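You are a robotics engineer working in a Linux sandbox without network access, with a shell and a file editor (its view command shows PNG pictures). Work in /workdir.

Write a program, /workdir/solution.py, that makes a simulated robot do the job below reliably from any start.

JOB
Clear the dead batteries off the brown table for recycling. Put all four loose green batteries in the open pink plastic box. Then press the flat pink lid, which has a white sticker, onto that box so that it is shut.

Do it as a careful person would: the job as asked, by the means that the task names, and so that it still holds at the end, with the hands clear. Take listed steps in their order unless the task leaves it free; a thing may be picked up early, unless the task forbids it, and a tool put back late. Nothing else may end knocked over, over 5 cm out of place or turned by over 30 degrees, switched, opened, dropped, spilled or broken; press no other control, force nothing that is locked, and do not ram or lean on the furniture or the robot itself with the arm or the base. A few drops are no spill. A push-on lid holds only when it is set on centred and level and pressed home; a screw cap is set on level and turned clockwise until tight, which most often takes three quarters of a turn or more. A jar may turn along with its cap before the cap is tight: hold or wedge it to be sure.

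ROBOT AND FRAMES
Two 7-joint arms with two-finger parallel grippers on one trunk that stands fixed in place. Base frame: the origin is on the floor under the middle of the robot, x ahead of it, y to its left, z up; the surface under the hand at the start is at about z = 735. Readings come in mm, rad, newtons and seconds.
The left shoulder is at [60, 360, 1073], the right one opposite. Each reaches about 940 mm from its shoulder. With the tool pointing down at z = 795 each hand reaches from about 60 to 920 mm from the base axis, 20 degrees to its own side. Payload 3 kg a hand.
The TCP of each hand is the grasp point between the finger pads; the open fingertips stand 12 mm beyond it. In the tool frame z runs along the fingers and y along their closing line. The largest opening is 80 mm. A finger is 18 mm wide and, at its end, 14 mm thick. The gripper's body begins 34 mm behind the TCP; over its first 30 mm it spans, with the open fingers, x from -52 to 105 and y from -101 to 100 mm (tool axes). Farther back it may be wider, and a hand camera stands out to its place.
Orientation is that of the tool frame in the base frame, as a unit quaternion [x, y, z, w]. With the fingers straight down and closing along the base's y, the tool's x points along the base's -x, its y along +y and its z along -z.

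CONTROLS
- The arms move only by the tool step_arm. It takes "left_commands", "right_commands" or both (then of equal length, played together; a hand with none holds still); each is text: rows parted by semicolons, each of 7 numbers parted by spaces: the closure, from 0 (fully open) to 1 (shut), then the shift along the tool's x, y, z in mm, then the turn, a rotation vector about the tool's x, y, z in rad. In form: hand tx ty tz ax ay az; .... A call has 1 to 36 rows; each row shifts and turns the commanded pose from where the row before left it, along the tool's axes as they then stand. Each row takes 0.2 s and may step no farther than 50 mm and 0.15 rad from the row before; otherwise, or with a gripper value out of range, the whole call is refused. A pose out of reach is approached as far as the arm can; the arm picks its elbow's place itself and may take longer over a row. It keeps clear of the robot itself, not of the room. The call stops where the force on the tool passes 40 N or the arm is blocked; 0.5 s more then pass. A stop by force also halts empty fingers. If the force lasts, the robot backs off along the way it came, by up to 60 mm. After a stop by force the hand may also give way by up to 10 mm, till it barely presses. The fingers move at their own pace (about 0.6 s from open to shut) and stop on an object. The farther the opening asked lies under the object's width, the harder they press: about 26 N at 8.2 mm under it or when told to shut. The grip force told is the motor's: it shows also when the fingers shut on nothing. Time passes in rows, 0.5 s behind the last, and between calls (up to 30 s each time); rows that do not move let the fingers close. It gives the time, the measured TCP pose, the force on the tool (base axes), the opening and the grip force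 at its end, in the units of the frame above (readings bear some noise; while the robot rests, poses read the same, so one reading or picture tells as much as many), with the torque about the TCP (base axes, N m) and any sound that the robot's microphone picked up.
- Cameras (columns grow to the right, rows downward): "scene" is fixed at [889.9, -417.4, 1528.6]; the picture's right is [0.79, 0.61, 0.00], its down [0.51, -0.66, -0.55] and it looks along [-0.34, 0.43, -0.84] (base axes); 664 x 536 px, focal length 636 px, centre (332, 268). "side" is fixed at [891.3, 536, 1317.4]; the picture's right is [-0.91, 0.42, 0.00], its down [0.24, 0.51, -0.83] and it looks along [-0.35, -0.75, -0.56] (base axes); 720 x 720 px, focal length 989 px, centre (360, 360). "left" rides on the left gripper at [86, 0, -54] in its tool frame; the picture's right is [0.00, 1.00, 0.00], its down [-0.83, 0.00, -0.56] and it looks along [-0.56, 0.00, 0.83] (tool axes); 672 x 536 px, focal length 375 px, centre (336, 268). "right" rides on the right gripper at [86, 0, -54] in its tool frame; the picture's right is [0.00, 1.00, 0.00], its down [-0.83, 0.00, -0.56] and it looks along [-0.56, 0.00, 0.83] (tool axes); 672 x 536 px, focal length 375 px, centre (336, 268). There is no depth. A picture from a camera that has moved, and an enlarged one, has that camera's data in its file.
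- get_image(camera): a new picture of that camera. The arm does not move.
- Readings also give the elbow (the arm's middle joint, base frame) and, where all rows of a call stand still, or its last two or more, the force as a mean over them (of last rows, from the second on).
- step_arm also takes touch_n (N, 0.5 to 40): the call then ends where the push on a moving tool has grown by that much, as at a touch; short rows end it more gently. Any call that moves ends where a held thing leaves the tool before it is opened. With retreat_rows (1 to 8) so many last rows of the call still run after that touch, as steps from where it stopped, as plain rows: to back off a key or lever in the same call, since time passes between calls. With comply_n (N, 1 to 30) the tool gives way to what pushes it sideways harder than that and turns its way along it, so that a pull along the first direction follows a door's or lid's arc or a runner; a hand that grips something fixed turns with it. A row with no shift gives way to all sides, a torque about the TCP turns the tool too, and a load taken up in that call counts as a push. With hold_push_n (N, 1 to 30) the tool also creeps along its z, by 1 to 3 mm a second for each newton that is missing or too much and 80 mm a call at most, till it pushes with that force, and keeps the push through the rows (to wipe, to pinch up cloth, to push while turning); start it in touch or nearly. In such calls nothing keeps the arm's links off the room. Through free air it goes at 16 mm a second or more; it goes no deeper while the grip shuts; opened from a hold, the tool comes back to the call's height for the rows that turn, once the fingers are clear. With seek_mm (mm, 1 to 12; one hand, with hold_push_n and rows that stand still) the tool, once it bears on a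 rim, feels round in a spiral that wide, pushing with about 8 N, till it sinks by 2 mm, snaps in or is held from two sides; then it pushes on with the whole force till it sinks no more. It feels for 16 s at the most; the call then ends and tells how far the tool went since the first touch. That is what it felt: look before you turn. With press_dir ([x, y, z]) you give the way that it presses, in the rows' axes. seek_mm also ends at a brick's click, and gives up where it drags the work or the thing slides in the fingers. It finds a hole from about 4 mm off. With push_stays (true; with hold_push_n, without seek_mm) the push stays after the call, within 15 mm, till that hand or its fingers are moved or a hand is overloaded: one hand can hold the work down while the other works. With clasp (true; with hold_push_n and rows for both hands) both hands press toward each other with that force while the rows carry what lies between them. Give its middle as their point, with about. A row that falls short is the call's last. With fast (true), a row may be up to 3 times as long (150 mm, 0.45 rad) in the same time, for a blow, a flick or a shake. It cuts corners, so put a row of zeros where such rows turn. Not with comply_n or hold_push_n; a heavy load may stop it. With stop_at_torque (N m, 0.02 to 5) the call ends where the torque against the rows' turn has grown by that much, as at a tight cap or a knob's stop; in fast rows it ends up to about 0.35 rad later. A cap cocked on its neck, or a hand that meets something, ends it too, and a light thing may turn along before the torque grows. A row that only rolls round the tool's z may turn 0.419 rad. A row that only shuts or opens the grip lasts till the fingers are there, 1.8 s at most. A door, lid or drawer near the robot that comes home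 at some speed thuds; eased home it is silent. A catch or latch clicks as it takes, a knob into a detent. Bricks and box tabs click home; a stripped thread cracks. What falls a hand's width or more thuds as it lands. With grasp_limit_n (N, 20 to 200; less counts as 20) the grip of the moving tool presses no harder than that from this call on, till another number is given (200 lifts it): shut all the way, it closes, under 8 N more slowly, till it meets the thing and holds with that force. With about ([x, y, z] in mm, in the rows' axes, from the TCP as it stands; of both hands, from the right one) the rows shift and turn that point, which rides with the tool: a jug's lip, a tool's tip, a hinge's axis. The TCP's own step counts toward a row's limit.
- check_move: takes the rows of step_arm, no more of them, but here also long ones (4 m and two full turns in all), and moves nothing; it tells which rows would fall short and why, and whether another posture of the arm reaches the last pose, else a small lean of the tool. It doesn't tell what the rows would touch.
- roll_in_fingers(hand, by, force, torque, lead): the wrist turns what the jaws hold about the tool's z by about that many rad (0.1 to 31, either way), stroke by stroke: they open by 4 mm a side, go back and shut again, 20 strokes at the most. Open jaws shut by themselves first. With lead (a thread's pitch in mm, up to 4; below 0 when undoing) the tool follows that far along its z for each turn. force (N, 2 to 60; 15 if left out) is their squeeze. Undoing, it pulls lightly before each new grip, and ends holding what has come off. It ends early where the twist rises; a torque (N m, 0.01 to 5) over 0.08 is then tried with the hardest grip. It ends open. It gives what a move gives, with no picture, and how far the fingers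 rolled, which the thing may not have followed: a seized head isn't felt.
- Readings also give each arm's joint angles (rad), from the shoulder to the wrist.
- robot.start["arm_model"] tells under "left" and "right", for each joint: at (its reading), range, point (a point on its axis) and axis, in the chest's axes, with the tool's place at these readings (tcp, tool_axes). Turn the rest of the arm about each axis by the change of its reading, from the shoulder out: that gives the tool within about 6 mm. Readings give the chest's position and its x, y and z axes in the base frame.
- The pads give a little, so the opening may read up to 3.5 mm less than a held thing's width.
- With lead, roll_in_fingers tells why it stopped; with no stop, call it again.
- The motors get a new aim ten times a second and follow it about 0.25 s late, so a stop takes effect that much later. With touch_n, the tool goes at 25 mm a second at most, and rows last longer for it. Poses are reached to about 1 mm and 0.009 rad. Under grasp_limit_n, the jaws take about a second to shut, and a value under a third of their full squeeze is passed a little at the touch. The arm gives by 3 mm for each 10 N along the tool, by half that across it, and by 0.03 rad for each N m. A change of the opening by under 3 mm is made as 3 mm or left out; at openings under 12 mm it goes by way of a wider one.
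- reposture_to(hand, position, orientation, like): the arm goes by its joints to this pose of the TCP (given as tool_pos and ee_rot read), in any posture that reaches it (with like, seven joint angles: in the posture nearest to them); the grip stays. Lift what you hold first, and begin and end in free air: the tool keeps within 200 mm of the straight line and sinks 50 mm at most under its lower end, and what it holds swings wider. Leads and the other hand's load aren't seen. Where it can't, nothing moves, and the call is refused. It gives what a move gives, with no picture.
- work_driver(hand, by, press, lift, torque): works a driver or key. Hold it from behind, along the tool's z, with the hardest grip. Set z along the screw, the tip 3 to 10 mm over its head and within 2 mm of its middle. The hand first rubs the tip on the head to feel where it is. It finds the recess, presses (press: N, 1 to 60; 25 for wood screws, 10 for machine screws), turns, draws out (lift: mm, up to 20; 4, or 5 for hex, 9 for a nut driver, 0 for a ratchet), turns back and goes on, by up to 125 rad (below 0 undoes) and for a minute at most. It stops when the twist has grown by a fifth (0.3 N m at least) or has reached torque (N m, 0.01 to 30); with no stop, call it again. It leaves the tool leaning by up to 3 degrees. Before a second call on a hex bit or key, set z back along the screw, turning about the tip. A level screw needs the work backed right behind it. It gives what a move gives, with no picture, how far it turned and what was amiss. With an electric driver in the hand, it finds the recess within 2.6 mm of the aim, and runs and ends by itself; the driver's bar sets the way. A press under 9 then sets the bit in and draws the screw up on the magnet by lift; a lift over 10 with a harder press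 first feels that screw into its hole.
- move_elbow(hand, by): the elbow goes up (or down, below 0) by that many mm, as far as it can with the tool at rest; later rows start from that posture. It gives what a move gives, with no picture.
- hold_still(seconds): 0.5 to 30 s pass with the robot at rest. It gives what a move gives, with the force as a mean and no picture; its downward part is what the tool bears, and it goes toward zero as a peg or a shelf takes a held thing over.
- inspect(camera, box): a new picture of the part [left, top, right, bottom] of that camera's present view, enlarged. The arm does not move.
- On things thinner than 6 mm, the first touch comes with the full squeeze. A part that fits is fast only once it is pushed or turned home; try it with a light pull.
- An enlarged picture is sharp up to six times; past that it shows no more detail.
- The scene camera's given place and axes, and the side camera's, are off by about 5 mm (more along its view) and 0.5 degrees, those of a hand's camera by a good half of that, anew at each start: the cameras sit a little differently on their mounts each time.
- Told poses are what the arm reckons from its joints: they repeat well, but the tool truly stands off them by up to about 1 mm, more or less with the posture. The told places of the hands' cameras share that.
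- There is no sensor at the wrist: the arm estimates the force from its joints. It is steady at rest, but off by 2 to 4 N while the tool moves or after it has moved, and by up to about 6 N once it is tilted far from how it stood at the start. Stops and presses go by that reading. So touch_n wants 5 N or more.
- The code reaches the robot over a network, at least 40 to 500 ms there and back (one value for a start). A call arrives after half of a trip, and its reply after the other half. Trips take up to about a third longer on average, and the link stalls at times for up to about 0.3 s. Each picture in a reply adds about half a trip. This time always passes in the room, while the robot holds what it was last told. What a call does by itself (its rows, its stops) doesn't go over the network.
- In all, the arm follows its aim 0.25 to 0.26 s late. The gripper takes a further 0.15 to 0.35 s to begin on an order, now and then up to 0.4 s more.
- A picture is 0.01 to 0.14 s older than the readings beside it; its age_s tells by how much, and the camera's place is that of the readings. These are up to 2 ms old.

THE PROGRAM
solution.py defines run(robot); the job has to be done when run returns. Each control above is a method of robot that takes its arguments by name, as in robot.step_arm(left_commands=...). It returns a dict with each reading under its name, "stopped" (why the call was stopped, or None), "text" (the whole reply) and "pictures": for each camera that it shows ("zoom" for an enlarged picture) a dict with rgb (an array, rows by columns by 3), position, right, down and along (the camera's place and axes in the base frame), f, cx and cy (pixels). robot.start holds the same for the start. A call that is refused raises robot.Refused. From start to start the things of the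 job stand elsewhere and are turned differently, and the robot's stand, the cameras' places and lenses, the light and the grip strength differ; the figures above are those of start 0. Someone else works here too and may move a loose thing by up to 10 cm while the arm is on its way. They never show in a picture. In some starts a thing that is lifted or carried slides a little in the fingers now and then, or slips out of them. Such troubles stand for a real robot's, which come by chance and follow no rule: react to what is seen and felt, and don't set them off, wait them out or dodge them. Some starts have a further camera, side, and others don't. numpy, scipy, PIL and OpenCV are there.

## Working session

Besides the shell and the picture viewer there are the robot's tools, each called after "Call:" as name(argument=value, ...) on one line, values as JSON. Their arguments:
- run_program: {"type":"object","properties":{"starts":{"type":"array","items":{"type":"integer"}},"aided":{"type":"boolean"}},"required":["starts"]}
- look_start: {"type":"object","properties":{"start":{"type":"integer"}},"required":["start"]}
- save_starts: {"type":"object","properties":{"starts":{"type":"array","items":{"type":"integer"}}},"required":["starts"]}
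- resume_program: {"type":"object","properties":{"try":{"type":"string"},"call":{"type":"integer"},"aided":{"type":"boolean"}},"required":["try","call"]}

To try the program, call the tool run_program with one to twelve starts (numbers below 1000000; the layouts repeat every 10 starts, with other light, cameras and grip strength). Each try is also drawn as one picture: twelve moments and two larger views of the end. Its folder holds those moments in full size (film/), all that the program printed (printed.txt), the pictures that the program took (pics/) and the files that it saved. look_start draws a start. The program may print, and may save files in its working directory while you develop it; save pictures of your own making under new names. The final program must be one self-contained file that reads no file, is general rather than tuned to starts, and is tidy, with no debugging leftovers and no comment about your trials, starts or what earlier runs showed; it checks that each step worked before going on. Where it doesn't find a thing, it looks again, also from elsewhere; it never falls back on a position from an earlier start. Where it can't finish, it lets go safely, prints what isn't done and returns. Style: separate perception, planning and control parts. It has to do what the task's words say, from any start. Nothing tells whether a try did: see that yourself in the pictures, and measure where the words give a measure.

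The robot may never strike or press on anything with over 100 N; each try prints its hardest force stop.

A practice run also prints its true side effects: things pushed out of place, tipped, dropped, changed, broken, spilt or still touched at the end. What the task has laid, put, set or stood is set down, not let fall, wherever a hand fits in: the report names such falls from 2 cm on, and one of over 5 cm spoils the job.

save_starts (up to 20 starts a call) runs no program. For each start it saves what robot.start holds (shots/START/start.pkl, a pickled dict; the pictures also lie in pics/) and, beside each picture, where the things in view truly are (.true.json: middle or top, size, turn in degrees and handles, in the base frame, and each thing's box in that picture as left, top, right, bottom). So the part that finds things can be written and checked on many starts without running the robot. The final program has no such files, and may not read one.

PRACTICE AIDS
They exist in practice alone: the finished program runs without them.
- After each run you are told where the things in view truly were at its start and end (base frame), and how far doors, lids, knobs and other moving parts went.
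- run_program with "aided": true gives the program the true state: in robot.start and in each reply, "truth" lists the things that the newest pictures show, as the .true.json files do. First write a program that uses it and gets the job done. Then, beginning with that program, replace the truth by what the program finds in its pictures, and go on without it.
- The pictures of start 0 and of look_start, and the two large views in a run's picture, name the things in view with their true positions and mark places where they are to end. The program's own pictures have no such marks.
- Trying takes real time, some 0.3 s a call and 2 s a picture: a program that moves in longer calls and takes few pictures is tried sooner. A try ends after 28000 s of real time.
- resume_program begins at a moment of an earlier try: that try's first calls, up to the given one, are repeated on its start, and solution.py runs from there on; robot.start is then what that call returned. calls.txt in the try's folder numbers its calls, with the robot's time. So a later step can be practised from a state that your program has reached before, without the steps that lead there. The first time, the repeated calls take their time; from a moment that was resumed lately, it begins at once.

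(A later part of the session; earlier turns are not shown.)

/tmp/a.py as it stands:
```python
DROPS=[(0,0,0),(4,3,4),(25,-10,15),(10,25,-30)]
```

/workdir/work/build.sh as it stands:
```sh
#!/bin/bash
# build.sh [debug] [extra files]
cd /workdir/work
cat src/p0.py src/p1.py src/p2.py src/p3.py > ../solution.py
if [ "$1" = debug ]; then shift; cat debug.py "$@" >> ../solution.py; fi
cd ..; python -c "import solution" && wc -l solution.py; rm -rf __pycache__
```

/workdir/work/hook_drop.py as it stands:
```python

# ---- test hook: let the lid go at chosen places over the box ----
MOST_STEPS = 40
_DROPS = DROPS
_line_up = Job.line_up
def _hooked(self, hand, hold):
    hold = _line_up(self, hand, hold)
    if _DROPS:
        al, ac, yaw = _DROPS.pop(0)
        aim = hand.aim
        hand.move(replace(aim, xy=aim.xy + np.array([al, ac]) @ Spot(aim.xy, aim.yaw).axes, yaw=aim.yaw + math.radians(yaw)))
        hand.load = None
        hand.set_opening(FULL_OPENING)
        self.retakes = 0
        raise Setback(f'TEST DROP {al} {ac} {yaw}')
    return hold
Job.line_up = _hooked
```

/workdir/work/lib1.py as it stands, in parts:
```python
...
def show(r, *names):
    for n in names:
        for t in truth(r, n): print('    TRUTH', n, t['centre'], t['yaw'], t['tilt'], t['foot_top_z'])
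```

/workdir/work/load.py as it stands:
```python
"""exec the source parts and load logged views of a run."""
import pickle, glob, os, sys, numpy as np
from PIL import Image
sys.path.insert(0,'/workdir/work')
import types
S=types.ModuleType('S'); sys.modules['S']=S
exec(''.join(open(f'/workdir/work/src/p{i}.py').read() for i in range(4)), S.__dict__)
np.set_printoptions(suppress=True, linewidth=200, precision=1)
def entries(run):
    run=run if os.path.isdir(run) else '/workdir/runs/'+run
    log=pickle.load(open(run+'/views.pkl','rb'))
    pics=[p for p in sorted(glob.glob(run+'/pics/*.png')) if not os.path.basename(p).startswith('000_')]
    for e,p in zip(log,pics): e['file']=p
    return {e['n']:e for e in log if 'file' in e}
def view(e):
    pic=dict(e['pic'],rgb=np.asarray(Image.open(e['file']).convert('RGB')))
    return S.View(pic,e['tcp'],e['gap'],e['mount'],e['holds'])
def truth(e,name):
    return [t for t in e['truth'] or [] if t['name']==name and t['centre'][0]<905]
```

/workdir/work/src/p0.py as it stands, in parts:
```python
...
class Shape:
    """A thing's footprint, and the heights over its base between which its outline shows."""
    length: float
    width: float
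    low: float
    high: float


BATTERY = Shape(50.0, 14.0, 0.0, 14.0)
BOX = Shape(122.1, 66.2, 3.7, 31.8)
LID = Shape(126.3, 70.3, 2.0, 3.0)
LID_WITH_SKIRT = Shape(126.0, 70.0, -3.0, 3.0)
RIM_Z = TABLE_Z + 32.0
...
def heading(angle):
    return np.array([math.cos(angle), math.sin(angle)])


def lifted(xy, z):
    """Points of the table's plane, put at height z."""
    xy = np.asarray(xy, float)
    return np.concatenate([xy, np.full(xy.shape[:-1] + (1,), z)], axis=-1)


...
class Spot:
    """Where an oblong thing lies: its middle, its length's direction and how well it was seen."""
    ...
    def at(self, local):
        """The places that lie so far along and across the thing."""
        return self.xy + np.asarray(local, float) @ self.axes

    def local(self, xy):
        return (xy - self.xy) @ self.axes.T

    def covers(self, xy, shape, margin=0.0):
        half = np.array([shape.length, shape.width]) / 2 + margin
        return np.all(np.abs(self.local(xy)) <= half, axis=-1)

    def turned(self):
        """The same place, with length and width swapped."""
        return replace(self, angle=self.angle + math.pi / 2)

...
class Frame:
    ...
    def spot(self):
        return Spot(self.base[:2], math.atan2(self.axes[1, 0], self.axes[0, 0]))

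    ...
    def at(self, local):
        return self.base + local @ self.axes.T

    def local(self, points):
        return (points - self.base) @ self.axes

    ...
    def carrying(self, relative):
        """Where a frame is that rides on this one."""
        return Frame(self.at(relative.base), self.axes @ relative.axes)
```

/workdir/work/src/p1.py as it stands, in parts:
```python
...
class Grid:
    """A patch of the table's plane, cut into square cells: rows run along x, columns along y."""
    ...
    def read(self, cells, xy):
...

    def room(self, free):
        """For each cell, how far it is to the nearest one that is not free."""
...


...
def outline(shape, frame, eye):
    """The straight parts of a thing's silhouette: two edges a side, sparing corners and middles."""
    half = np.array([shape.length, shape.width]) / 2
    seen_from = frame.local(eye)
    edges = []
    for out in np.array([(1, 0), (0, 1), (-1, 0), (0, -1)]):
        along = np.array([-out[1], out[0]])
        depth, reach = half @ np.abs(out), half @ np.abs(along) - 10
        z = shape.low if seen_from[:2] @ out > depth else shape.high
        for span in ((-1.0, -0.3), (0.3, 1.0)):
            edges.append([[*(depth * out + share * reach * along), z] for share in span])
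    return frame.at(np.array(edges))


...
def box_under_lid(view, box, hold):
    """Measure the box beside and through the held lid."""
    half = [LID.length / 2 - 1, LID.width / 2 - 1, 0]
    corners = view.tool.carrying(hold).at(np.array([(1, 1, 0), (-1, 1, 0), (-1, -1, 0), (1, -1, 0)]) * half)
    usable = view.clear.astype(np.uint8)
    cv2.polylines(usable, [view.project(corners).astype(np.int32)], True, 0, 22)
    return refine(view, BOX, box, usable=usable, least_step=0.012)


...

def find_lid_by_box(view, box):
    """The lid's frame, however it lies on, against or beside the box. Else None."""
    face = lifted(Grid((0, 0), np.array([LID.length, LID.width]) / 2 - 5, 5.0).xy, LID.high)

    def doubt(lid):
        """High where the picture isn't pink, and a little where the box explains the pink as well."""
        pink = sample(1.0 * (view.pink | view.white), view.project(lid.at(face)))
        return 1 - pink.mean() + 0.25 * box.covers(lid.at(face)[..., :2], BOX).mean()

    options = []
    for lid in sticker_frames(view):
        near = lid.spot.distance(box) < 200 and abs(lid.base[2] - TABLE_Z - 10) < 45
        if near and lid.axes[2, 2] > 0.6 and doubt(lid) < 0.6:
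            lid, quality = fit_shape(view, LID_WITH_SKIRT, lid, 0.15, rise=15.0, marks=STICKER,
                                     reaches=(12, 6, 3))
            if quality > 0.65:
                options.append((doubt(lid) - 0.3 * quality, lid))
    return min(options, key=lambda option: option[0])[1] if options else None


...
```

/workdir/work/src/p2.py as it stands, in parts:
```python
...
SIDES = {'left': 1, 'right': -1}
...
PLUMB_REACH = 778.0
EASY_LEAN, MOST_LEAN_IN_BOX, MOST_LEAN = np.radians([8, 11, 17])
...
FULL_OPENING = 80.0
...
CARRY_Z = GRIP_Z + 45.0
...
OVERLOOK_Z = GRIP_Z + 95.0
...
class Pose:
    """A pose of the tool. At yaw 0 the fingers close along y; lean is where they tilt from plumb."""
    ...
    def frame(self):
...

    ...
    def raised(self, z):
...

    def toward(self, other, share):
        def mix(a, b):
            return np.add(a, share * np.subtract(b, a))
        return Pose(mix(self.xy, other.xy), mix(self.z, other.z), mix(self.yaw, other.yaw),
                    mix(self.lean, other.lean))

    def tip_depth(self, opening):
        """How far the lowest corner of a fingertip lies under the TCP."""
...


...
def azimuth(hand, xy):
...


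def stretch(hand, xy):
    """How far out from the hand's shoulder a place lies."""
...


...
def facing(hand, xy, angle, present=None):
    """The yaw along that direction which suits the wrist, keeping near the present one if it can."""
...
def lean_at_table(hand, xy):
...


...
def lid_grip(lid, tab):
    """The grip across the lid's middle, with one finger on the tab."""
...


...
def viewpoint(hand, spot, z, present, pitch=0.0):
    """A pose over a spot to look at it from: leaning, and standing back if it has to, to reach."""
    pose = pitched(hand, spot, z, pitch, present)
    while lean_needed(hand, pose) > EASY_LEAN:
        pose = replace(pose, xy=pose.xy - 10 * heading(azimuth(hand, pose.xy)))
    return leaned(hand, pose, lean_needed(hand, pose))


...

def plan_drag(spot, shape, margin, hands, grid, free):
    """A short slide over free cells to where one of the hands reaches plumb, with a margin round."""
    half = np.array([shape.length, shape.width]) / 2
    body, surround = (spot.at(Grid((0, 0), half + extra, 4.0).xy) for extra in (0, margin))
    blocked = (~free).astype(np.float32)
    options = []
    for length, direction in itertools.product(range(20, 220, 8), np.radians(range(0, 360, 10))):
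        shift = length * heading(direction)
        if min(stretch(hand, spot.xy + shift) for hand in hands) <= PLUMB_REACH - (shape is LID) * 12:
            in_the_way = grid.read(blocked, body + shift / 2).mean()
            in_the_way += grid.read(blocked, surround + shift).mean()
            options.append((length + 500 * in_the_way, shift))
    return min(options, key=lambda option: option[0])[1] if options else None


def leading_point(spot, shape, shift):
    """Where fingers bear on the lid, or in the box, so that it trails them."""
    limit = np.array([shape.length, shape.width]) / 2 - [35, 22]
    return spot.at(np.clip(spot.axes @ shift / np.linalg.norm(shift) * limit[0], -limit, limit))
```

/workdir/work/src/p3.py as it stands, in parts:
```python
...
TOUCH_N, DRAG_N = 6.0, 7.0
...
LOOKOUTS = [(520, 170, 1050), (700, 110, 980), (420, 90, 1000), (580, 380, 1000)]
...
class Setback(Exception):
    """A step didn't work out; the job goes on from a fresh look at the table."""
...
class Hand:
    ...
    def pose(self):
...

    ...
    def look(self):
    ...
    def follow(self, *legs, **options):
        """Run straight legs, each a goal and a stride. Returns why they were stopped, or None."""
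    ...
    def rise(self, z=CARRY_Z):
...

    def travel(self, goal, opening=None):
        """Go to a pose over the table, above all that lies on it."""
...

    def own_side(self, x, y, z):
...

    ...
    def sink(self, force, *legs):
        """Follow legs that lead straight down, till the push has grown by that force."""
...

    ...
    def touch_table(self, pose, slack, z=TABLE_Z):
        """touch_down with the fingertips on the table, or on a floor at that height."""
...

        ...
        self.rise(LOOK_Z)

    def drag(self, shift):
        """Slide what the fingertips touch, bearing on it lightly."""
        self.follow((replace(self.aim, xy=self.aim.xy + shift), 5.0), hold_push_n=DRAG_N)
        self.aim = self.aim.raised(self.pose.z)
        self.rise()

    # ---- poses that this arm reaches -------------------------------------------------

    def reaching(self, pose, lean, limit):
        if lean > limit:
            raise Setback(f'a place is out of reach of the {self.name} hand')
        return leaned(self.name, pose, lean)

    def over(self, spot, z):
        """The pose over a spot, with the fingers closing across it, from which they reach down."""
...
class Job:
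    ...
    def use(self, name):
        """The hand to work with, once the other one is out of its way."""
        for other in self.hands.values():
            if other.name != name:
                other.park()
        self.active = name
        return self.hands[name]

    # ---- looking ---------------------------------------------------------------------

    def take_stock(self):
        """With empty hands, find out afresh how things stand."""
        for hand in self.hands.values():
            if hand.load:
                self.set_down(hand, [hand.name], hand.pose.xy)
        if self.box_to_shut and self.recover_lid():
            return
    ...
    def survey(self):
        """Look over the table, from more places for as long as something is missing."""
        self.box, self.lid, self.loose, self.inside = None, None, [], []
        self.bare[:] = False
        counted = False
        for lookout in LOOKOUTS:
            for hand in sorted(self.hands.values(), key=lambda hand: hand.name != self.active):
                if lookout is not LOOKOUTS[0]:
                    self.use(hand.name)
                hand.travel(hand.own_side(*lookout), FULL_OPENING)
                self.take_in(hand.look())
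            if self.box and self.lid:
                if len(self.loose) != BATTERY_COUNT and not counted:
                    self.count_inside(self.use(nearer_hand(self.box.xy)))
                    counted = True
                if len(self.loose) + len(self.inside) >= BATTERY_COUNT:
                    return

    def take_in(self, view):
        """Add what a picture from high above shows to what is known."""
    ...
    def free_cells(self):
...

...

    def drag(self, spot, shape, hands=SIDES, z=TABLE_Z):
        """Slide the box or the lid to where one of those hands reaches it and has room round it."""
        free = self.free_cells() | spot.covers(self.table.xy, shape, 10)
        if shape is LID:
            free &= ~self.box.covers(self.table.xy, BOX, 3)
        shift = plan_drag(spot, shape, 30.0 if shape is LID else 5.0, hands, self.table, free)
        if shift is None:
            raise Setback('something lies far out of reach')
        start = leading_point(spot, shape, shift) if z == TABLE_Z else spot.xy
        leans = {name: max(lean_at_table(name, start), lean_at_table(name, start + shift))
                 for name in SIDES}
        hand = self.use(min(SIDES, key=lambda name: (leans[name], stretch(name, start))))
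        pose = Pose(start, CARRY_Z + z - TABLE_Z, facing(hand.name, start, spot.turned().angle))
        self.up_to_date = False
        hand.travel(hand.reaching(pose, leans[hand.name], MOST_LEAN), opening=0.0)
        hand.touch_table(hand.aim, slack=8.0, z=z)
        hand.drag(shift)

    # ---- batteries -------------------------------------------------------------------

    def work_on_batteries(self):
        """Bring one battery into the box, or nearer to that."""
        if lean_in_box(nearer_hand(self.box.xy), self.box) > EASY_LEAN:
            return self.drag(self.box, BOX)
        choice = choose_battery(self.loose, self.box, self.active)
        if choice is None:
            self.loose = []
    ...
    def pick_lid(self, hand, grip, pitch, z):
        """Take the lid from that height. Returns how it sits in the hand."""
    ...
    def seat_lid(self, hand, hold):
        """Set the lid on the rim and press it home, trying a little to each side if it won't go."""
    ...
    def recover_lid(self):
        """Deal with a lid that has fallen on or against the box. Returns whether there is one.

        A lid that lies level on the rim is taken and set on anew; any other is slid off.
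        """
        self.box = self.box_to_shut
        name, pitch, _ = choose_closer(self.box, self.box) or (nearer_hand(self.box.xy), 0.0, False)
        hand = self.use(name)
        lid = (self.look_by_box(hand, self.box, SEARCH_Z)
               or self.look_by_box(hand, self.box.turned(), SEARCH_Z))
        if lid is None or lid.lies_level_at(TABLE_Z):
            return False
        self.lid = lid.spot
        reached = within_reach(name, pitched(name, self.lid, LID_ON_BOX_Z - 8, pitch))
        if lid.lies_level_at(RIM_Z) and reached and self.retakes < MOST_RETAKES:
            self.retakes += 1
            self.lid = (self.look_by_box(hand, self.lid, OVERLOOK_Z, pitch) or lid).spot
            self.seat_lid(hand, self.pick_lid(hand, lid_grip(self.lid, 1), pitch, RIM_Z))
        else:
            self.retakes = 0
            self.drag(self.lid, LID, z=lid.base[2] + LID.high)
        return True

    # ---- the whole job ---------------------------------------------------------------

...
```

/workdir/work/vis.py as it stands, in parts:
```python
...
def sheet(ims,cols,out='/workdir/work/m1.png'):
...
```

Call:
resume_program(try="013_start35", call=72, aided=true)

```text
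start 35: the program ran to its end; ended at 204 s after 122 calls; force stops 0; side effects: none; picture: runs/015_start35/film.png
truly, at the start (base frame, mm): battery middle [596.0, -109.0, 742.0], turned -70.0 degrees; plastic box middle [662.0, 33.0, 751.0], turned 123.0 degrees; battery middle [591.0, 176.0, 742.0], turned -20.0 degrees; battery middle [733.0, -98.0, 742.0], turned -45.0 degrees; battery middle [545.0, 80.0, 742.0], turned -90.0 degrees; box lid middle [728.0, 200.0, 737.0], turned -90.0 degrees; cross screwdriver middle [750.0, 360.0, 750.0], turned -20.0 degrees
truly, at the end (base frame, mm): battery middle [675.0, 14.0, 746.0], turned 123.0 degrees; plastic box middle [664.0, 31.0, 751.0], turned 123.0 degrees; battery middle [683.0, 2.0, 746.0], turned -57.0 degrees; battery middle [651.0, 54.0, 746.0], turned -57.0 degrees; battery middle [691.0, -10.0, 746.0], turned -57.0 degrees; cross screwdriver middle [750.0, 360.0, 750.0], turned -20.0 degrees
 did not get to its aim (out of reach).
33 Looking again, because the left hand did not get to its aim (out of reach).
36 Looking again, because the left hand did not get to its aim (out of reach).
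39 Looking again, because the left hand did not get to its aim (out of reach).
42 Looking again, because the left hand did not get to its aim (out of reach).
45 Looking again, because the left hand did not get to its aim (out of reach).
48 Looking again, because the left hand did not get to its aim (out of reach).
51 Looking again, because the left hand did not get to its aim (out of reach).
54 Looking again, because the left hand did not get to its aim (out of reach).
57 Looking again, because the left hand did not get to its aim (out of reach).
60 Looking again, because the left hand did not get to its aim (out of reach).
63 Looking again, because the left hand did not get to its aim (out of reach).
66 Looking again, because the left hand did not get to its aim (out of reach).
69 Looking again, because the left hand did not get to its aim (out of reach).
72 Looking again, because the left hand did not get to its aim (out of reach).
75 Looking again, because the left hand did not get to its aim (out of reach).
78 Looking again, because the left hand did not get to its aim (out of reach).
81 Looking again, because the left hand did not get to its aim (out of reach).
84 Looking again, because the left hand did not get to its aim (out of reach).
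87 Looking again, because the left hand did not get to its aim (out of reach).
90 Looking again, because the left hand did not get to its aim (out of reach).
93 Looking again, because the left hand did not get to its aim (out of reach).
96 Looking again, because the left hand did not get to its aim (out of reach).
99 Looking again, because the left hand did not get to its aim (out of reach).
102 Looking again, because the left hand did not get to its aim (out of reach).
105 Looking again, because the left hand did not get to its aim (out of reach).
108 Looking again, because the left hand did not get to its aim (out of reach).
111 Looking again, because the left hand did not get to its aim (out of reach).
114 Looking again, because the left hand did not get to its aim (out of reach).
117 Looking again, because the left hand did not get to its aim (out of reach).
120 Looking again, because the left hand did not get to its aim (out of reach).
122 Not done: only 0 of 4 batteries were seen in the box, and the box is not shut.
```

```bash
cd /workdir; head -14 runs/015_start35/log.txt | cut -c1-200; tail -3 runs/015_start35/log.txt | cut -c1-200;  grep -n "^ 7[0-3] " runs/013_start35/printed.txt | cut -c1-200
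```

```text
  1 106.4s left  n9  [ 513.6  182.1 1047.1] yaw 0.2 lean [-0.   0.1] gap 79.7/0N F [ 2.  -0.2 -0.8]   
       miss [-6.4 12.1 -2.9]
  2 107.1s left  n2  [ 514.1  181.6 1047.2] yaw 0.2 lean [0.1 0.1] gap 79.7/0N F [ 1.4  0.4 -0.2]   
       miss [-5.9 11.6 -2.8]
  3 107.9s left  n2  [ 514.1  181.7 1047.2] yaw 0.2 lean [0.1 0.1] gap 79.7/0N F [ 1.5  0.3 -0.2]   
       miss [-5.9 11.7 -2.8]
Looking again, because the left hand did not get to its aim (out of reach).
  4 108.7s left  n2  [ 514.1  181.7 1047.2] yaw 0.2 lean [0.1 0.1] gap 79.7/0N F [ 1.5  0.2 -0.3]   
       miss [-5.9 11.7 -2.8]
  5 109.5s left  n2  [ 514.1  181.7 1047.2] yaw 0.2 lean [0.1 0.1] gap 79.7/0N F [ 1.5  0.3 -0.3]   
       miss [-5.9 11.7 -2.8]
  6 110.2s left  n2  [ 514.1  181.7 1047.2] yaw 0.2 lean [0.1 0.1] gap 79.7/0N F [ 1.4  0.3 -0.2]   
       miss [-5.9 11.7 -2.8]
Looking again, because the left hand did not get to its aim (out of reach).
122 203.9s right n17 [ 398.2 -400.   999.1] yaw -0.2 lean [0.  0.1] gap 79.6/0N F [0.2 2.  1.4]   
       miss [-1.8  0.  -0.9]
Not done: only 0 of 4 batteries were seen in the box, and the box is not shut.
149: 70 103.0s right n4  [649.1  53.2 802.2] yaw 32.9 lean [-0.2 -0.3] gap 18.9 F [1.6 0.4 0.2]   
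151: 71 104.1s right n3  [663.7  31.7 842. ] yaw 32.9 lean [-0.1 -0.1] gap 18.9 F [1.4 1.4 0.8]   
153: 72 LOOK right
157: 73 108.6s right n17 [ 398.8 -399.3  999.9] yaw -0.2 lean [-0.  -0.1] gap 18.9 F [1.  1.9 0.3]   
```

```bash
cd /workdir/work; python - <<'E'
s=open('src/p3.py').read()
s=s.replace('''            for hand in sorted(self.hands.values(), key=lambda hand: hand.name != self.active):
                if lookout is not LOOKOUTS[0]:
                    self.use(hand.name)
                hand.travel(hand.own_side(*lookout), FULL_OPENING)
                self.take_in(hand.look())
''','''            for hand in self.hands_lowest_first():
                with contextlib.suppress(Setback):
                    if lookout is not LOOKOUTS[0]:
                        self.use(hand.name)
                    hand.travel(hand.own_side(*lookout), FULL_OPENING)
                self.take_in(hand.look())
''')
s=s.replace('''        for hand in sorted(self.hands.values(), key=lambda hand: hand.name != self.active):
            with contextlib''','''        for hand in self.hands_lowest_first():
            with contextlib''')
s=s.replace('''    # ---- looking ----''','''    def hands_lowest_first(self):
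        return sorted(self.hands.values(), key=lambda hand: hand.pose.z)

    # ---- looking ----''')
open('src/p3.py','w').write(s)
E
./build.sh debug /tmp/a.py hook_drop.py
```

```text
1516 solution.py
```

Call:
resume_program(try="013_start35", call=72, aided=true)

```text
start 35: the program ran to its end; ended at 355 s after 158 calls; force stops 0; side effects: none; picture: runs/016_start35/film.png
truly, at the start (base frame, mm): battery middle [596.0, -109.0, 742.0], turned -70.0 degrees; plastic box middle [662.0, 33.0, 751.0], turned 123.0 degrees; battery middle [591.0, 176.0, 742.0], turned -20.0 degrees; battery middle [733.0, -98.0, 742.0], turned -45.0 degrees; battery middle [545.0, 80.0, 742.0], turned -90.0 degrees; box lid middle [728.0, 200.0, 737.0], turned -90.0 degrees; cross screwdriver middle [750.0, 360.0, 750.0], turned -20.0 degrees
truly, at the end (base frame, mm): battery middle [673.0, 13.0, 746.0], turned 126.0 degrees; plastic box middle [659.0, 30.0, 751.0], turned 126.0 degrees; battery middle [681.0, 1.0, 746.0], turned -54.0 degrees; battery middle [646.0, 51.0, 746.0], turned -54.0 degrees; battery middle [690.0, -10.0, 746.0], turned -54.0 degrees; cross screwdriver middle [750.0, 360.0, 750.0], turned -20.0 degrees
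18 Looking again, because something slipped out of the left hand.
95 Looking again, because TEST DROP 0 0 0.
109 Looking again, because TEST DROP 4 3 4.
123 Looking again, because TEST DROP 25 -10 15.
137 Looking again, because TEST DROP 10 25 -30.
158 Done.
```

```bash
cd /workdir; sed -n '14,400p' runs/016_start35/log.txt | grep -v "miss\|choose_closer\|seating_pose" | sed -e 's/lean \[[^]]*\]//' -e 's/F \[[^]]*\]//' -e "s/{'touch_n': \([0-9.]*\)}/T\1/" -e 's/stopped in row//' | cut -c1-190 | head -150
```

```text
  7 LOOK left
       find_box (664.4,31.7,122.7d q1.00) err[-0.8 0.4 -0.3d]
       batteries_in_box [26.1 -1. ]/1d/q0.94 [-21.8  -0.8]/-2d/q0.86 [-38.2  -0.6]/-3d/q0.86 [-52.1  -1.3]/-1d/q0.70 TRUE [-20.6   0.7] z746 [-35.    0.4] z746 [26.  -0.7] z746 [-49.5   0.2]
  8 120.3s left  n14 [664.2  31.5 793.1] yaw -57.5  gap 79.6/0N    
  9 LOOK left
       find_box (664.0,31.0,122.6d q1.00) err[0.1 0.0 -0.4d]
 10 122.5s left  n7  [725.2 196.3 802.3] yaw -90.3  gap 79.6/0N    
 11 LOOK left
       find_lid (729.8,199.5,89.8d q0.96) err[-0.5 -0.2 -0.2d]
       grip_lid xy [727.8 199.5] open 80 width 74 room 2.9 slide 0
 12 123.8s left  n2  [727.6 199.4 787.1] yaw -90.3  gap 79.6/0N    
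 13 127.3s left  n16 [728.  199.4 747.1] yaw -90.3  gap 79.6/0N  T6.0  15 (left hand): TOUCH 
 14 128.1s left  n1  [728.1 199.4 747.1] yaw -90.3  gap 79.6/0N    
 15 129.0s left  n1  [728.1 199.4 747.2] yaw -90.3  gap 73.1/21N    
 16 130.4s left  n4  [727.5 200.2 792.5] yaw -90.3  gap 73.1/21N    
 17 LOOK left
       find_hold base [-0.2  2.  12.7] room [729.5 200.  779.8] ypr [-90.2  -0.4  -1.1] (729.5,200.0,-90.2d q0.00) err[-1.0 -0.5 -0.2d][([728.0, 201.0, 782.0], 1)]
 18 132.2s left  n7  [675.5  63.6 795.3] yaw -64.0  gap 68.2/0N    5 (left hand): the held thing left the tool 
Looking again, because something slipped out of the left hand.
 19 133.8s left  n5  [663.8  31.6 912.5] yaw -57.6  gap 79.9/0N    
 20 LOOK left
       find_lid_by_box (array([692.6, 100.1, 752.7]), array([124.3,   1.3,  29.3])) TRUE [([693.0, 99.0, 753.0], -55.0, 28), ([664.0, 31.0, 751.0], 123.0, 0)]
       plan_drag [28.3 33.7]
 21 137.7s left  n14 [691.9 100.3 813.4] yaw 34.6  gap 0.0/31N    
 22 141.4s left  n19 [693.6 100.5 771.8] yaw 34.4  gap 0.0/32N  T6.0  16 (left hand): TOUCH 
 23 143.8s left  n9  [720.5 134.1 750.5] yaw 34.4  gap 0.0/31N  {'hold_push_n': 7.0}  
 24 145.2s left  n4  [720.5 134.2 793.3] yaw 34.4  gap 0.0/31N    
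 25 148.5s left  n14 [664.1  31.1 913. ] yaw -57.4  gap 79.9/0N    
 26 LOOK left
       find_lid_by_box (array([692.7, 100.8, 752.9]), array([124.3,   1.3,  29.3])) TRUE [([693.0, 99.0, 753.0], -55.0, 28), ([664.0, 31.0, 751.0], 123.0, 0)]
       plan_drag [28.3 33.7]
 27 152.3s left  n14 [692.4 101.4 814. ] yaw 34.2  gap 0.0/33N    
 28 156.3s left  n19 [693.7 100.6 772. ] yaw 34.1  gap 0.0/33N  T6.0  17 (left hand): TOUCH 
 29 158.7s left  n9  [720.7 134.7 749.8] yaw 34.1  gap 0.0/33N  {'hold_push_n': 7.0}  
 30 160.0s left  n4  [720.7 134.4 791.5] yaw 34.1  gap 0.0/34N    
 31 163.4s left  n14 [663.8  31.2 912.5] yaw -57.4  gap 79.9/0N    
 32 LOOK left
       find_lid_by_box (array([692.6, 102.4, 752.9]), array([123.9,   1.3,  29.3])) TRUE [([693.0, 101.0, 753.0], -55.0, 28), ([663.0, 32.0, 751.0], 123.0, 0)]
       plan_drag [28.3 33.7]
 33 167.2s left  n14 [692.4 102.  813. ] yaw 34.0  gap 0.0/33N    
 34 171.1s left  n19 [693.8 101.6 771.5] yaw 33.9  gap 0.0/33N  T6.0  17 (left hand): TOUCH 
 35 173.4s left  n9  [720.7 136.3 749.9] yaw 34.0  gap 0.0/34N  {'hold_push_n': 7.0}  
 36 174.8s left  n4  [720.8 136.  793. ] yaw 34.0  gap 0.0/33N    
 37 178.2s left  n14 [663.7  31.8 912.2] yaw -57.2  gap 79.9/0N    
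 38 LOOK left
       find_lid_by_box (array([691.4, 102. , 752.8]), array([123.9,   1.3,  29.4])) TRUE [([692.0, 100.0, 753.0], -55.0, 28), ([663.0, 31.0, 751.0], 123.0, 0)]
       plan_drag [28.3 33.7]
 39 182.0s left  n14 [691.2 102.  813.4] yaw 34.1  gap 0.0/33N    
 40 185.6s left  n19 [692.1 101.7 772.3] yaw 34.1  gap 0.0/33N  T6.0  15 (left hand): TOUCH 
 41 187.9s left  n9  [719.2 135.6 750.5] yaw 34.1  gap 0.0/33N  {'hold_push_n': 7.0}  
 42 189.3s left  n4  [719.7 135.7 792.6] yaw 34.1  gap 0.0/32N    
 43 192.7s left  n14 [663.3  31.7 912.3] yaw -57.4  gap 79.9/0N    
 44 LOOK left
       find_lid_by_box (array([691.2, 101.9, 752.8]), array([124. ,   1.3,  29.3])) TRUE [([692.0, 100.0, 753.0], -55.0, 28), ([663.0, 31.0, 751.0], 123.0, 0)]
       plan_drag [28.3 33.7]
 45 196.4s left  n14 [691.3 101.9 812.9] yaw 34.0  gap 0.0/31N    
 46 200.4s left  n19 [692.  102.  771.9] yaw 33.9  gap 0.0/31N  T6.0  17 (left hand): TOUCH 
 47 202.8s left  n9  [719.1 136.1 748.5] yaw 33.9  gap 0.0/31N  {'hold_push_n': 7.0}  
 48 204.1s left  n4  [719.3 135.5 793.3] yaw 33.9  gap 0.0/31N    
 49 207.5s left  n14 [663.9  30.2 912.4] yaw -57.7  gap 79.7/0N    
 50 LOOK left
       find_lid_by_box (array([691.2, 102.1, 753. ]), array([124. ,   1.3,  29.4])) TRUE [([692.0, 101.0, 753.0], -55.0, 28), ([663.0, 31.0, 751.0], 123.0, 0)]
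       plan_drag [28.3 33.7]
 51 211.3s left  n14 [691.  101.7 814.3] yaw 34.2  gap 0.0/33N    
 52 215.1s left  n19 [691.8 101.9 772.2] yaw 34.1  gap 0.0/34N  T6.0  16 (left hand): TOUCH 
 53 217.4s left  n9  [719.4 135.6 750.4] yaw 34.2  gap 0.0/33N  {'hold_push_n': 7.0}  
 54 218.8s left  n4  [719.6 135.8 792.4] yaw 34.2  gap 0.0/33N    
 55 222.2s left  n14 [663.7  30.5 911.7] yaw -57.4  gap 79.7/0N    
 56 LOOK left
       find_lid_by_box (array([694.1, 104.9, 735.8]), array([124.2,   2.5,   2.7])) TRUE [([694.0, 103.0, 737.0], -55.0, 1), ([660.0, 29.0, 751.0], 126.0, 0)]
 57 225.2s left  n9  [ 520.7  170.2 1049.8] yaw -0.1  gap 79.7/0N    
 58 LOOK left
       find_lid (694.5,104.0,125.0d q0.96) err[1.1 -0.1 0.0d]
       find_box (658.8,29.5,126.0d q0.91) err[1.2 0.5 0.0d]
       loose_batteries 
 59 228.5s right n9  [ 519.  -170.3 1049.1] yaw -0.2  gap 79.7/0N    
 60 LOOK right
       find_lid (691.7,102.9,124.8d q0.94) err[4.0 -1.2 -0.2d]
       loose_batteries 
 61 231.7s right n9  [ 399.6 -400.2 1000.1] yaw -0.2  gap 79.7/0N    
 62 234.2s left  n10 [658.7  28.7 841.9] yaw 35.7  gap 79.7/0N    
 63 LOOK left
       find_box (660.1,29.4,126.1d q0.98) err[-0.3 0.2 0.1d]
       batteries_in_box [25.8 -1.4]/0d/q0.94 [-21.4  -0.8]/-1d/q0.86 [-37.8  -1. ]/-1d/q0.87 [-51.7  -2. ]/-1d/q0.76 TRUE [-21.6  -0.2] z746 [-35.2  -0.2] z746 [25.8 -1.3] z746 [-49.4  -1. ]
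 64 238.1s left  n14 [660.3  29.5 792.6] yaw -53.7  gap 79.7/0N    
 65 LOOK left
       find_box (659.7,28.7,125.9d q0.90) err[-0.1 -0.5 -0.1d]
 66 239.7s left  n4  [695.  104.2 802.3] yaw -54.8  gap 79.7/0N    
 67 LOOK left
       find_lid (695.7,103.9,124.9d q0.96) err[-0.3 -0.1 -0.1d]
       grip_lid xy [694.  102.7] open 80 width 74 room -0.5 slide 0
       plan_drag [18.  31.2]
 68 243.5s left  n14 [699.4 120.9 792.6] yaw 34.8  gap 0.0/32N    
 69 246.8s left  n19 [699.5 121.  750.5] yaw 34.7  gap 0.0/32N  T6.0  14 (left hand): TOUCH 
 70 249.0s left  n8  [718.1 150.5 750.3] yaw 34.7  gap 0.0/32N  {'hold_push_n': 7.0}  
 71 250.3s left  n4  [717.6 152.  788.4] yaw 34.7  gap 0.0/32N    
 72 251.3s left  n2  [717.4 152.3 792.4] yaw 34.7  gap 0.0/32N    
 73 254.7s left  n14 [664.8  31.2 912.3] yaw -57.0  gap 79.7/0N    
 74 LOOK left
       find_lid_by_box (array([711.4, 132.2, 736. ]), array([123. ,   2.7,   2.7])) TRUE [([711.0, 130.0, 737.0], -56.0, 1), ([660.0, 29.0, 751.0], 126.0, 0)]
 75 257.6s left  n9  [ 519.7  169.7 1049.9] yaw 0.3  gap 79.7/0N    
 76 LOOK left
       find_lid (710.2,131.0,124.4d q0.98) err[2.5 -0.1 0.4d]
       find_box (658.8,29.4,126.1d q1.00) err[1.2 0.4 0.1d]
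       loose_batteries 
 77 261.0s right n9  [ 520.2 -169.6 1048.5] yaw -0.2  gap 79.7/0N    
 78 LOOK right
       find_lid (708.7,129.4,124.2d q0.96) err[4.0 -1.7 0.2d]
       loose_batteries 
 79 264.1s right n9  [ 399.9 -399.8  999.6] yaw -0.2  gap 79.7/0N    
 80 266.8s left  n10 [658.6  28.8 841.8] yaw 36.0  gap 79.7/0N    
 81 LOOK left
       find_box (660.0,29.4,126.1d q1.00) err[-0.2 0.3 0.1d]
       batteries_in_box [25.9 -1.2]/0d/q0.94 [-21.7  -0.9]/-1d/q0.86 [-38.7  -1.1]/-1d/q0.87 [-52.1  -2.2]/-0d/q0.70 TRUE [-21.7  -0.3] z746 [-35.3  -0.3] z746 [25.7 -1.4] z746 [-49.5  -1.1]
 82 270.7s left  n14 [660.7  29.6 792.4] yaw -53.7  gap 79.7/0N    
 83 LOOK left
       find_box (659.7,28.9,126.0d q1.00) err[0.1 -0.3 0.0d]
 84 272.5s left  n5  [710.1 131.3 802.6] yaw -55.2  gap 79.7/0N    
 85 LOOK left
       find_lid (712.6,130.9,124.2d q0.96) err[-0.1 -0.1 0.2d]
       grip_lid xy [711.  129.8] open 80 width 74 room 2.4 slide 0
 86 273.8s left  n2  [711.3 129.2 787.4] yaw -55.7  gap 79.7/0N    
 87 277.3s left  n16 [711.4 129.4 747.3] yaw -55.8  gap 79.7/0N  T6.0  15 (left hand): TOUCH 
 88 278.0s left  n1  [711.6 129.6 747.3] yaw -55.7  gap 79.7/0N    
 89 279.2s left  n1  [711.2 129.4 747.3] yaw -55.8  gap 73.1/21N    
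 90 280.6s left  n4  [710.8 129.  791.7] yaw -55.7  gap 73.1/21N    
 91 LOOK left
       find_hold base [ 0.5  2.  12.6] room [712.2 130.6 779.1] ypr [-55.7  -0.3  -0.9] (712.2,130.6,-55.7d q0.00) err[-0.8 0.1 0.3d][([710.0, 130.0, 781.0], 1)]
 92 282.3s left  n5  [657.8  26.4 795.7] yaw -54.1  gap 73.1/21N    
 93 LOOK left
       find_hold base [ 0.4  2.  12.6] room [659.3  28.1 783.1] ypr [-54.1   0.3  -0.2] (659.3,28.1,-54.1d q0.00) err[-1.2 -0.1 -0.1d][([657.0, 28.0, 785.0], 1)]
       box_under_lid (659.7,28.2,126.0d q0.77) err[-0.5 -0.7 -0.0d]
 94 283.4s left  n2  [657.9  26.6 795.6] yaw -54.1  gap 73.1/21N    
 95 284.3s left  n1  [657.9  26.6 795.6] yaw -54.1  gap 79.9/0N    
Looking again, because TEST DROP 0 0 0.
 96 285.9s left  n5  [659.5  28.6 912.5] yaw -54.1  gap 79.9/0N    
 97 LOOK left
       find_lid_by_box (array([659.2,  29.3, 767.3]), array([125.8,   0.8,   0.2])) TRUE [([658.0, 28.0, 769.0], -54.0, 0), ([660.0, 29.0, 751.0], 126.0, 0)]
 98 287.5s left  n4  [658.9  29.6 842.4] yaw -54.1  gap 79.9/0N    
 99 LOOK left
       find_lid_by_box (array([659.6,  28.5, 766.9]), array([125.8,   0.5,  -0.4])) TRUE [([658.0, 28.0, 769.0], -54.0, 0), ([660.0, 29.0, 751.0], 126.0, 0)]
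100 288.6s left  n2  [657.6  27.5 818.9] yaw -54.1  gap 79.9/0N    
101 292.4s left  n16 [658.9  27.6 772.7] yaw -54.1  gap 79.9/0N  T6.0  
102 293.1s left  n1  [658.8  27.7 772.6] yaw -54.1  gap 79.9/0N    
103 294.1s left  n1  [658.8  27.7 772.7] yaw -54.6  gap 73.1/21N    
104 295.1s left  n2  [658.6  27.4 792.6] yaw -54.6  gap 73.1/21N    
105 LOOK left
       find_hold base [-0.   2.   5.3] room [660.2  28.6 787.3] ypr [-54.3  -0.2  -0.1] (660.2,28.6,-54.3d q0.00) err[-0.9 0.2 -0.3d][([658.0, 28.0, 789.0], 0)]
106 296.2s left  n2  [658.8  27.6 795. ] yaw -54.6  gap 73.1/21N    
107 LOOK left
```

```bash
cd /workdir; sed -n '/^107 LOOK/,$p' runs/016_start35/log.txt | grep -v "miss\|choose_closer\|seating_pose" | sed -e 's/lean \[[^]]*\]//' -e 's/F \[[^]]*\]//' -e "s/{'touch_n': \([0-9.]*\)}/T\1/" -e 's/stopped in row//' | cut -c1-170 | grep -v "left  n[0-9] .*N *$"
```

```text
107 LOOK left
       find_hold base [-0.   2.   5.3] room [660.5  28.8 789.7] ypr [-54.3  -0.2  -0. ] (660.5,28.8,-54.3d q0.00) err[-0.8 0.4 -0.3d][([658.0, 28.0, 792.0], 0)]
       box_under_lid (659.9,28.8,125.9d q0.98) err[-0.7 0.6 -0.1d]
Looking again, because TEST DROP 4 3 4.
111 LOOK left
       find_lid_by_box (array([664.5,  28.5, 765.9]), array([130.2,  -0.2,   0.9])) TRUE [([663.0, 27.0, 768.0], -50.0, 1), ([659.0, 29.0, 751.0], 126.0, 0)]
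113 LOOK left
       find_lid_by_box (array([664.9,  27.9, 765.9]), array([130.2,   0.4,   0.6])) TRUE [([663.0, 27.0, 768.0], -50.0, 1), ([659.0, 29.0, 751.0], 126.0, 0)]
115 306.3s left  n16 [663.4  26.5 773.1] yaw -49.5  gap 79.9/0N  T6.0  
119 LOOK left
       find_hold base [0.2 2.  5.3] room [664.5  28.1 787.6] ypr [-49.4  -0.3  -1. ] (664.5,28.1,-49.4d q0.00) err[-0.8 0.6 -0.4d][([662.0, 27.0, 789.0], 1)]
121 LOOK left
       find_hold base [0.2 2.  5.3] room [659.5  29.3 790.4] ypr [-53.8  -0.1   0.3] (659.5,29.3,-53.8d q0.00) err[-0.6 -0.6 0.2d][([658.0, 29.0, 792.0], 0)]
       box_under_lid (659.6,28.8,125.9d q0.96) err[-0.5 0.4 -0.1d]
Looking again, because TEST DROP 25 -10 15.
125 LOOK left
       find_lid_by_box (array([664.9,   3.5, 765.6]), array([141. ,  -0.3,  -0.3])) TRUE [([664.0, 2.0, 768.0], -39.0, 0), ([659.0, 29.0, 751.0], 126.0, 0)]
127 LOOK left
       find_lid_by_box (array([665.2,   3.7, 765.3]), array([141.2,   0.6,  -0.3])) TRUE [([664.0, 2.0, 768.0], -39.0, 0), ([659.0, 29.0, 751.0], 126.0, 0)]
129 320.2s left  n16 [664.6   2.  779.7] yaw -39.0  gap 79.9/0N  T6.0  13 (left hand): TOUCH 
133 LOOK left
       find_hold base [ 0.3  1.9 13.5] room [665.2   3.7 778.1] ypr [-38.7  -0.5   0.2] (665.2,3.7,-38.7d q0.00) err[-1.3 -0.1 0.3d][([663.0, 3.0, 780.0], 0)]
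135 LOOK left
       find_hold base [ 0.2  2.1 13.3] room [659.8  29.2 781.8] ypr [-54.    0.3  -0.2] (659.8,29.2,-54.0d q0.00) err[-0.9 -0.5 -0.0d][([658.0, 29.0, 784.0], 1)]
       box_under_lid (659.5,28.5,126.0d q0.84) err[-0.7 0.2 0.0d]
Looking again, because TEST DROP 10 25 -30.
139 LOOK left
       find_lid_by_box (array([687.2,  35.1, 764.4]), array([95.8,  1.2, -0.3])) TRUE [([685.0, 35.0, 768.0], -84.0, 0), ([659.0, 29.0, 751.0], 126.0, 0)]
141 LOOK left
       find_lid_by_box (array([686.7,  34.8, 765.6]), array([96. ,  0.5, -0.8])) TRUE [([685.0, 35.0, 768.0], -84.0, 0), ([659.0, 29.0, 751.0], 126.0, 0)]
143 336.4s left  n16 [685.3  34.5 772.4] yaw -84.1  gap 79.9/0N  T6.0  
147 LOOK left
       find_hold base [0.3 2.1 6.4] room [687.1  34.8 785.6] ypr [-83.9  -0.3  -0.2] (687.1,34.8,-83.9d q0.00) err[-0.4 0.0 0.1d][([685.0, 35.0, 788.0], 0)]
149 LOOK left
       find_hold base [0.3 2.  6.4] room [659.7  28.9 789.1] ypr [-54.    0.    0.2] (659.7,28.9,-54.0d q0.00) err[-0.3 -0.1 0.0d][([658.0, 28.0, 791.0], 0)]
       box_under_lid (659.5,28.7,126.0d q0.82) err[-0.5 0.2 0.0d]
151 344.9s left  n10 [658.7  26.7 774.2] yaw -54.1  gap 73.1/20N  T6.0  9 (left hand): TOUCH 
152 347.7s left  n15 [658.8  27.2 772.1] yaw -54.0  gap 73.1/20N  T18.0  11 (left hand): TOUCH ['heard: snap']
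157 LOOK left
       find_lid_by_box (array([658.2,  31.2, 766.5]), array([126.1,   1.7,  -0. ])) TRUE [([658.0, 28.0, 768.0], -54.0, 0), ([659.0, 30.0, 751.0], 126.0, 0)]
158 355.5s left  n15 [400.  400.1 998.6] yaw -0.1  gap 79.9/0N    
Done.
```

```bash
cd /workdir/work; cat > t16.py <<'E'
from load import *
import vis,sys
run=sys.argv[1]; E=entries(run)
vis.sheet([view(E[int(n)]).rgb for n in sys.argv[2:]],3)
E
python t16.py 016_start35 20 56 139
```

```text
(no output)
```

View /workdir/work/m1.png

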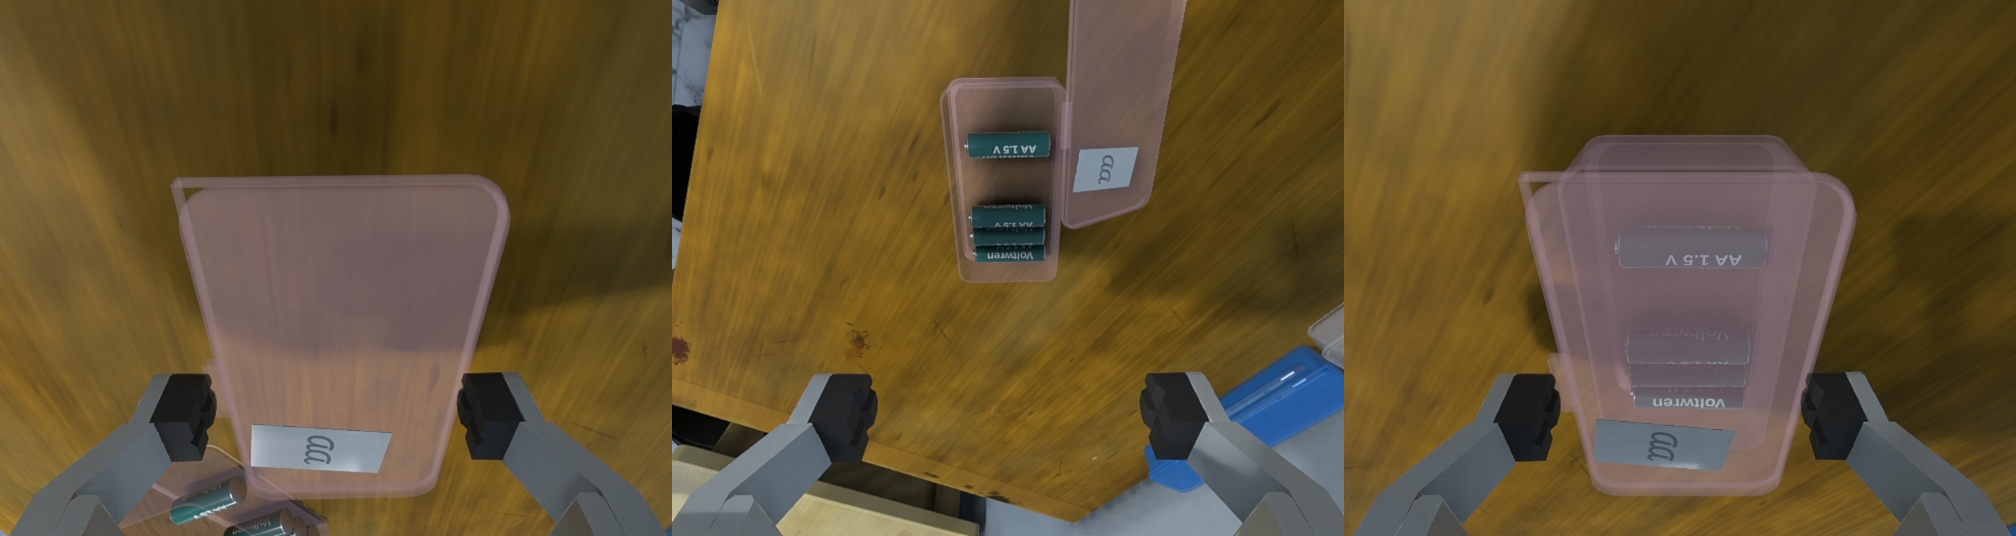

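```bash
cd /workdir/work; ls ../runs/016_start35/pics | head -6; python - <<'E'
s=open('load.py').read()
s=s.replace("    for e,p in zip(log,pics): e['file']=p\n","    for e,p in zip(log,pics[len(pics)-len(log):] if len(pics)>len(log) else pics): e['file']=p\n")
open('load.py','w').write(s)

s=open('src/p2.py').read()
s=s.replace('''def leading_point(spot, shape, shift):''','''def lid_crest(lid):
    """The middle of that part of a fallen lid which stands out above the rim. None if none does."""
    face = lid.at(lid_face())
    high = face[face[:, 2] > RIM_Z + 1]
    return high[:, :2].mean(axis=0) if len(high) else None


def leading_point(spot, shape, shift):''')
open('src/p2.py','w').write(s)

s=open('src/p1.py').read()
s=s.replace('''def find_lid_by_box(view, box):
    """The lid's frame, however it lies on, against or beside the box. Else None."""
    face = lifted(Grid((0, 0), np.array([LID.length, LID.width]) / 2 - 5, 5.0).xy, LID.high)
''','''def lid_face(inset=0.0):
    """Points all over the lid's upper face, in its own frame."""
    return lifted(Grid((0, 0), LID.half - inset, 2.0).xy.reshape(-1, 2), LID.high)


def find_lid_by_box(view, box):
    """The lid's frame, however it lies on, against or beside the box. Else None."""
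    face = lid_face(inset=5.0)
''')
s=s.replace("    half = np.array([shape.length, shape.width]) / 2\n    seen_from","    seen_from")
s=s.replace("depth, reach = half @ np.abs(out), half @ np.abs(along) - 10","depth, reach = shape.half @ np.abs(out), shape.half @ np.abs(along) - 10")
s=s.replace('''    half = [LID.length / 2 - 1, LID.width / 2 - 1, 0]
    corners = view.tool.carrying(hold).at(np.array([(1, 1, 0), (-1, 1, 0), (-1, -1, 0), (1, -1, 0)]) * half)
''','''    corners = lifted((LID.half - 1) * [(1, 1), (-1, 1), (-1, -1), (1, -1)], 0)
    corners = view.tool.carrying(hold).at(corners)
''')
open('src/p1.py','w').write(s)

s=open('src/p0.py').read()
s=s.replace('''    high: float

''','''    high: float

    @property
    def half(self):
        return np.array([self.length, self.width]) / 2

''')
s=s.replace('''        half = np.array([shape.length, shape.width]) / 2 + margin
        return np.all(np.abs(self.local(xy)) <= half, axis=-1)''','''        return np.all(np.abs(self.local(xy)) <= shape.half + margin, axis=-1)''')
open('src/p0.py','w').write(s)

s=open('src/p2.py').read()
old=s[s.index("def plan_drag("):s.index("def lid_crest")]
new='''def plan_drag(spot, shape, hands, grid, free):
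    """A short slide over free cells to where one of the hands reaches plumb, with a margin round."""
    margin, reach = (30.0, PLUMB_REACH - 12) if shape is LID else (5.0, PLUMB_REACH)
    body, surround = (spot.at(Grid((0, 0), shape.half + extra, 4.0).xy) for extra in (0, margin))
    blocked = (~free).astype(np.float32)
    options = []
    for length, direction in itertools.product(range(20, 220, 8), np.radians(range(0, 360, 10))):
        shift = length * heading(direction)
        if min(stretch(hand, spot.xy + shift) for hand in hands) <= reach:
            in_the_way = grid.read(blocked, body + shift / 2).mean()
            in_the_way += grid.read(blocked, surround + shift).mean()
            options.append((length + 500 * in_the_way, shift))
    return min(options, key=lambda option: option[0])[1] if options else None


'''
s=s.replace(old,new)
s=s.replace("limit = np.array([shape.length, shape.width]) / 2 - [35, 22]","limit = shape.half - [35, 22]")
open('src/p2.py','w').write(s)

s=open('src/p3.py').read()
old=s[s.index("    def drag(self, shift):"):s.index("    # ---- poses that this arm")]
new='''    def drag(self, shift):
        """Bear lightly on the lid, or on the box's floor, and slide it over the table."""
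        self.touch_table(self.aim, slack=8.0)
        self.follow((self.aim.shifted(shift), 5.0), hold_push_n=DRAG_N)
        self.aim = self.aim.raised(self.pose.z)
        self.rise()

    def wipe(self, shift):
        """Bear on what lies on the rim and slide it off, keeping the fingertips above the rim."""
        self.sink(TOUCH_N, (self.aim.raised(RIM_Z + 1.5 + self.aim.tip_depth(0.0)), 3.0))
        self.follow((self.aim.shifted(shift), 5.0))
        self.rise(OVERLOOK_Z)

'''
s=s.replace(old,new)
old=s[s.index("    def drag(self, spot, shape"):s.index("    # ---- batteries")]
new='''    def plan_shift(self, spot, shape, hands=SIDES):
        """How to slide the box or the lid to where one of those hands reaches it and has room."""
        free = self.free_cells() | spot.covers(self.table.xy, shape, 10)
        if shape is LID:
            free &= ~self.box.covers(self.table.xy, BOX, 3)
        shift = plan_drag(spot, shape, hands, self.table, free)
        if shift is None:
            raise Setback('something lies far out of reach')
        return shift

    def poise(self, start, z, shift):
        """Bring shut fingers over the start of a slide. Returns the hand that reaches it best."""
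        leans = {name: max(lean_at_table(name, start.xy), lean_at_table(name, start.xy + shift))
                 for name in SIDES}
        hand = self.use(min(SIDES, key=lambda name: (leans[name], stretch(name, start.xy))))
        pose = Pose(start.xy, z, facing(hand.name, start.xy, start.turned().angle))
        self.up_to_date = False
        hand.travel(hand.reaching(pose, leans[hand.name], MOST_LEAN), opening=0.0)
        return hand

    def drag(self, spot, shape, hands=SIDES):
        shift = self.plan_shift(spot, shape, hands)
        self.poise(Spot(leading_point(spot, shape, shift), spot.angle), CARRY_Z, shift).drag(shift)

    def wipe_lid_off(self, crest):
        shift = self.plan_shift(self.lid, LID)
        self.poise(Spot(crest, math.atan2(shift[1], shift[0])), OVERLOOK_Z, shift).wipe(shift)

'''
s=s.replace(old,new)
s=s.replace('''            self.seat_lid(hand, self.pick_lid(hand, lid_grip(self.lid, 1), pitch, RIM_Z))
        else:
            self.retakes = 0
            self.drag(self.lid, LID, z=lid.base[2] + LID.high)
        return True''','''            self.seat_lid(hand, self.pick_lid(hand, lid_grip(self.lid, 1), pitch, RIM_Z))
        elif lid_crest(lid) is not None:
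            self.retakes = 0
            self.wipe_lid_off(lid_crest(lid))
        else:
            self.drag(self.lid, LID)
        return True''')
open('src/p3.py','w').write(s)
s=open('src/p2.py').read()
s=s.replace('''    def toward(self, other, share):''','''    def shifted(self, shift):
        return replace(self, xy=self.xy + shift)

    def toward(self, other, share):''')
s=s.replace("pose = replace(pose, xy=pose.xy - 10 * heading(azimuth(hand, pose.xy)))","pose = pose.shifted(-10 * heading(azimuth(hand, pose.xy)))")
open('src/p2.py','w').write(s)
E
cat > show.sh <<'E'
#!/bin/bash
# show.sh run : compact log
grep -v "miss\|choose_closer\|seating_pose\|LOOK\|loose_batteries $" /workdir/runs/$1/log.txt | sed -e 's/lean \[[^]]*\]//' -e "s/{'touch_n': \([0-9.]*\)}/T\1/" -e 's/stopped in row//' -e 's/array//g' -e 's/  */ /g' | cut -c1-${2:-170}
E
chmod +x show.sh
echo "DROPS=[(0,45,0),(20,60,5),(80,0,0),(-105,10,10),(50,-45,35)]" > /tmp/a.py; sed -i 's/MOST_STEPS = 40/MOST_STEPS = 60/' hook_drop.py; ./build.sh debug /tmp/a.py hook_drop.py
```

```text
090_right.json
090_right.png
092_right.json
092_right.png
095_left.json
095_left.png
1552 solution.py
```

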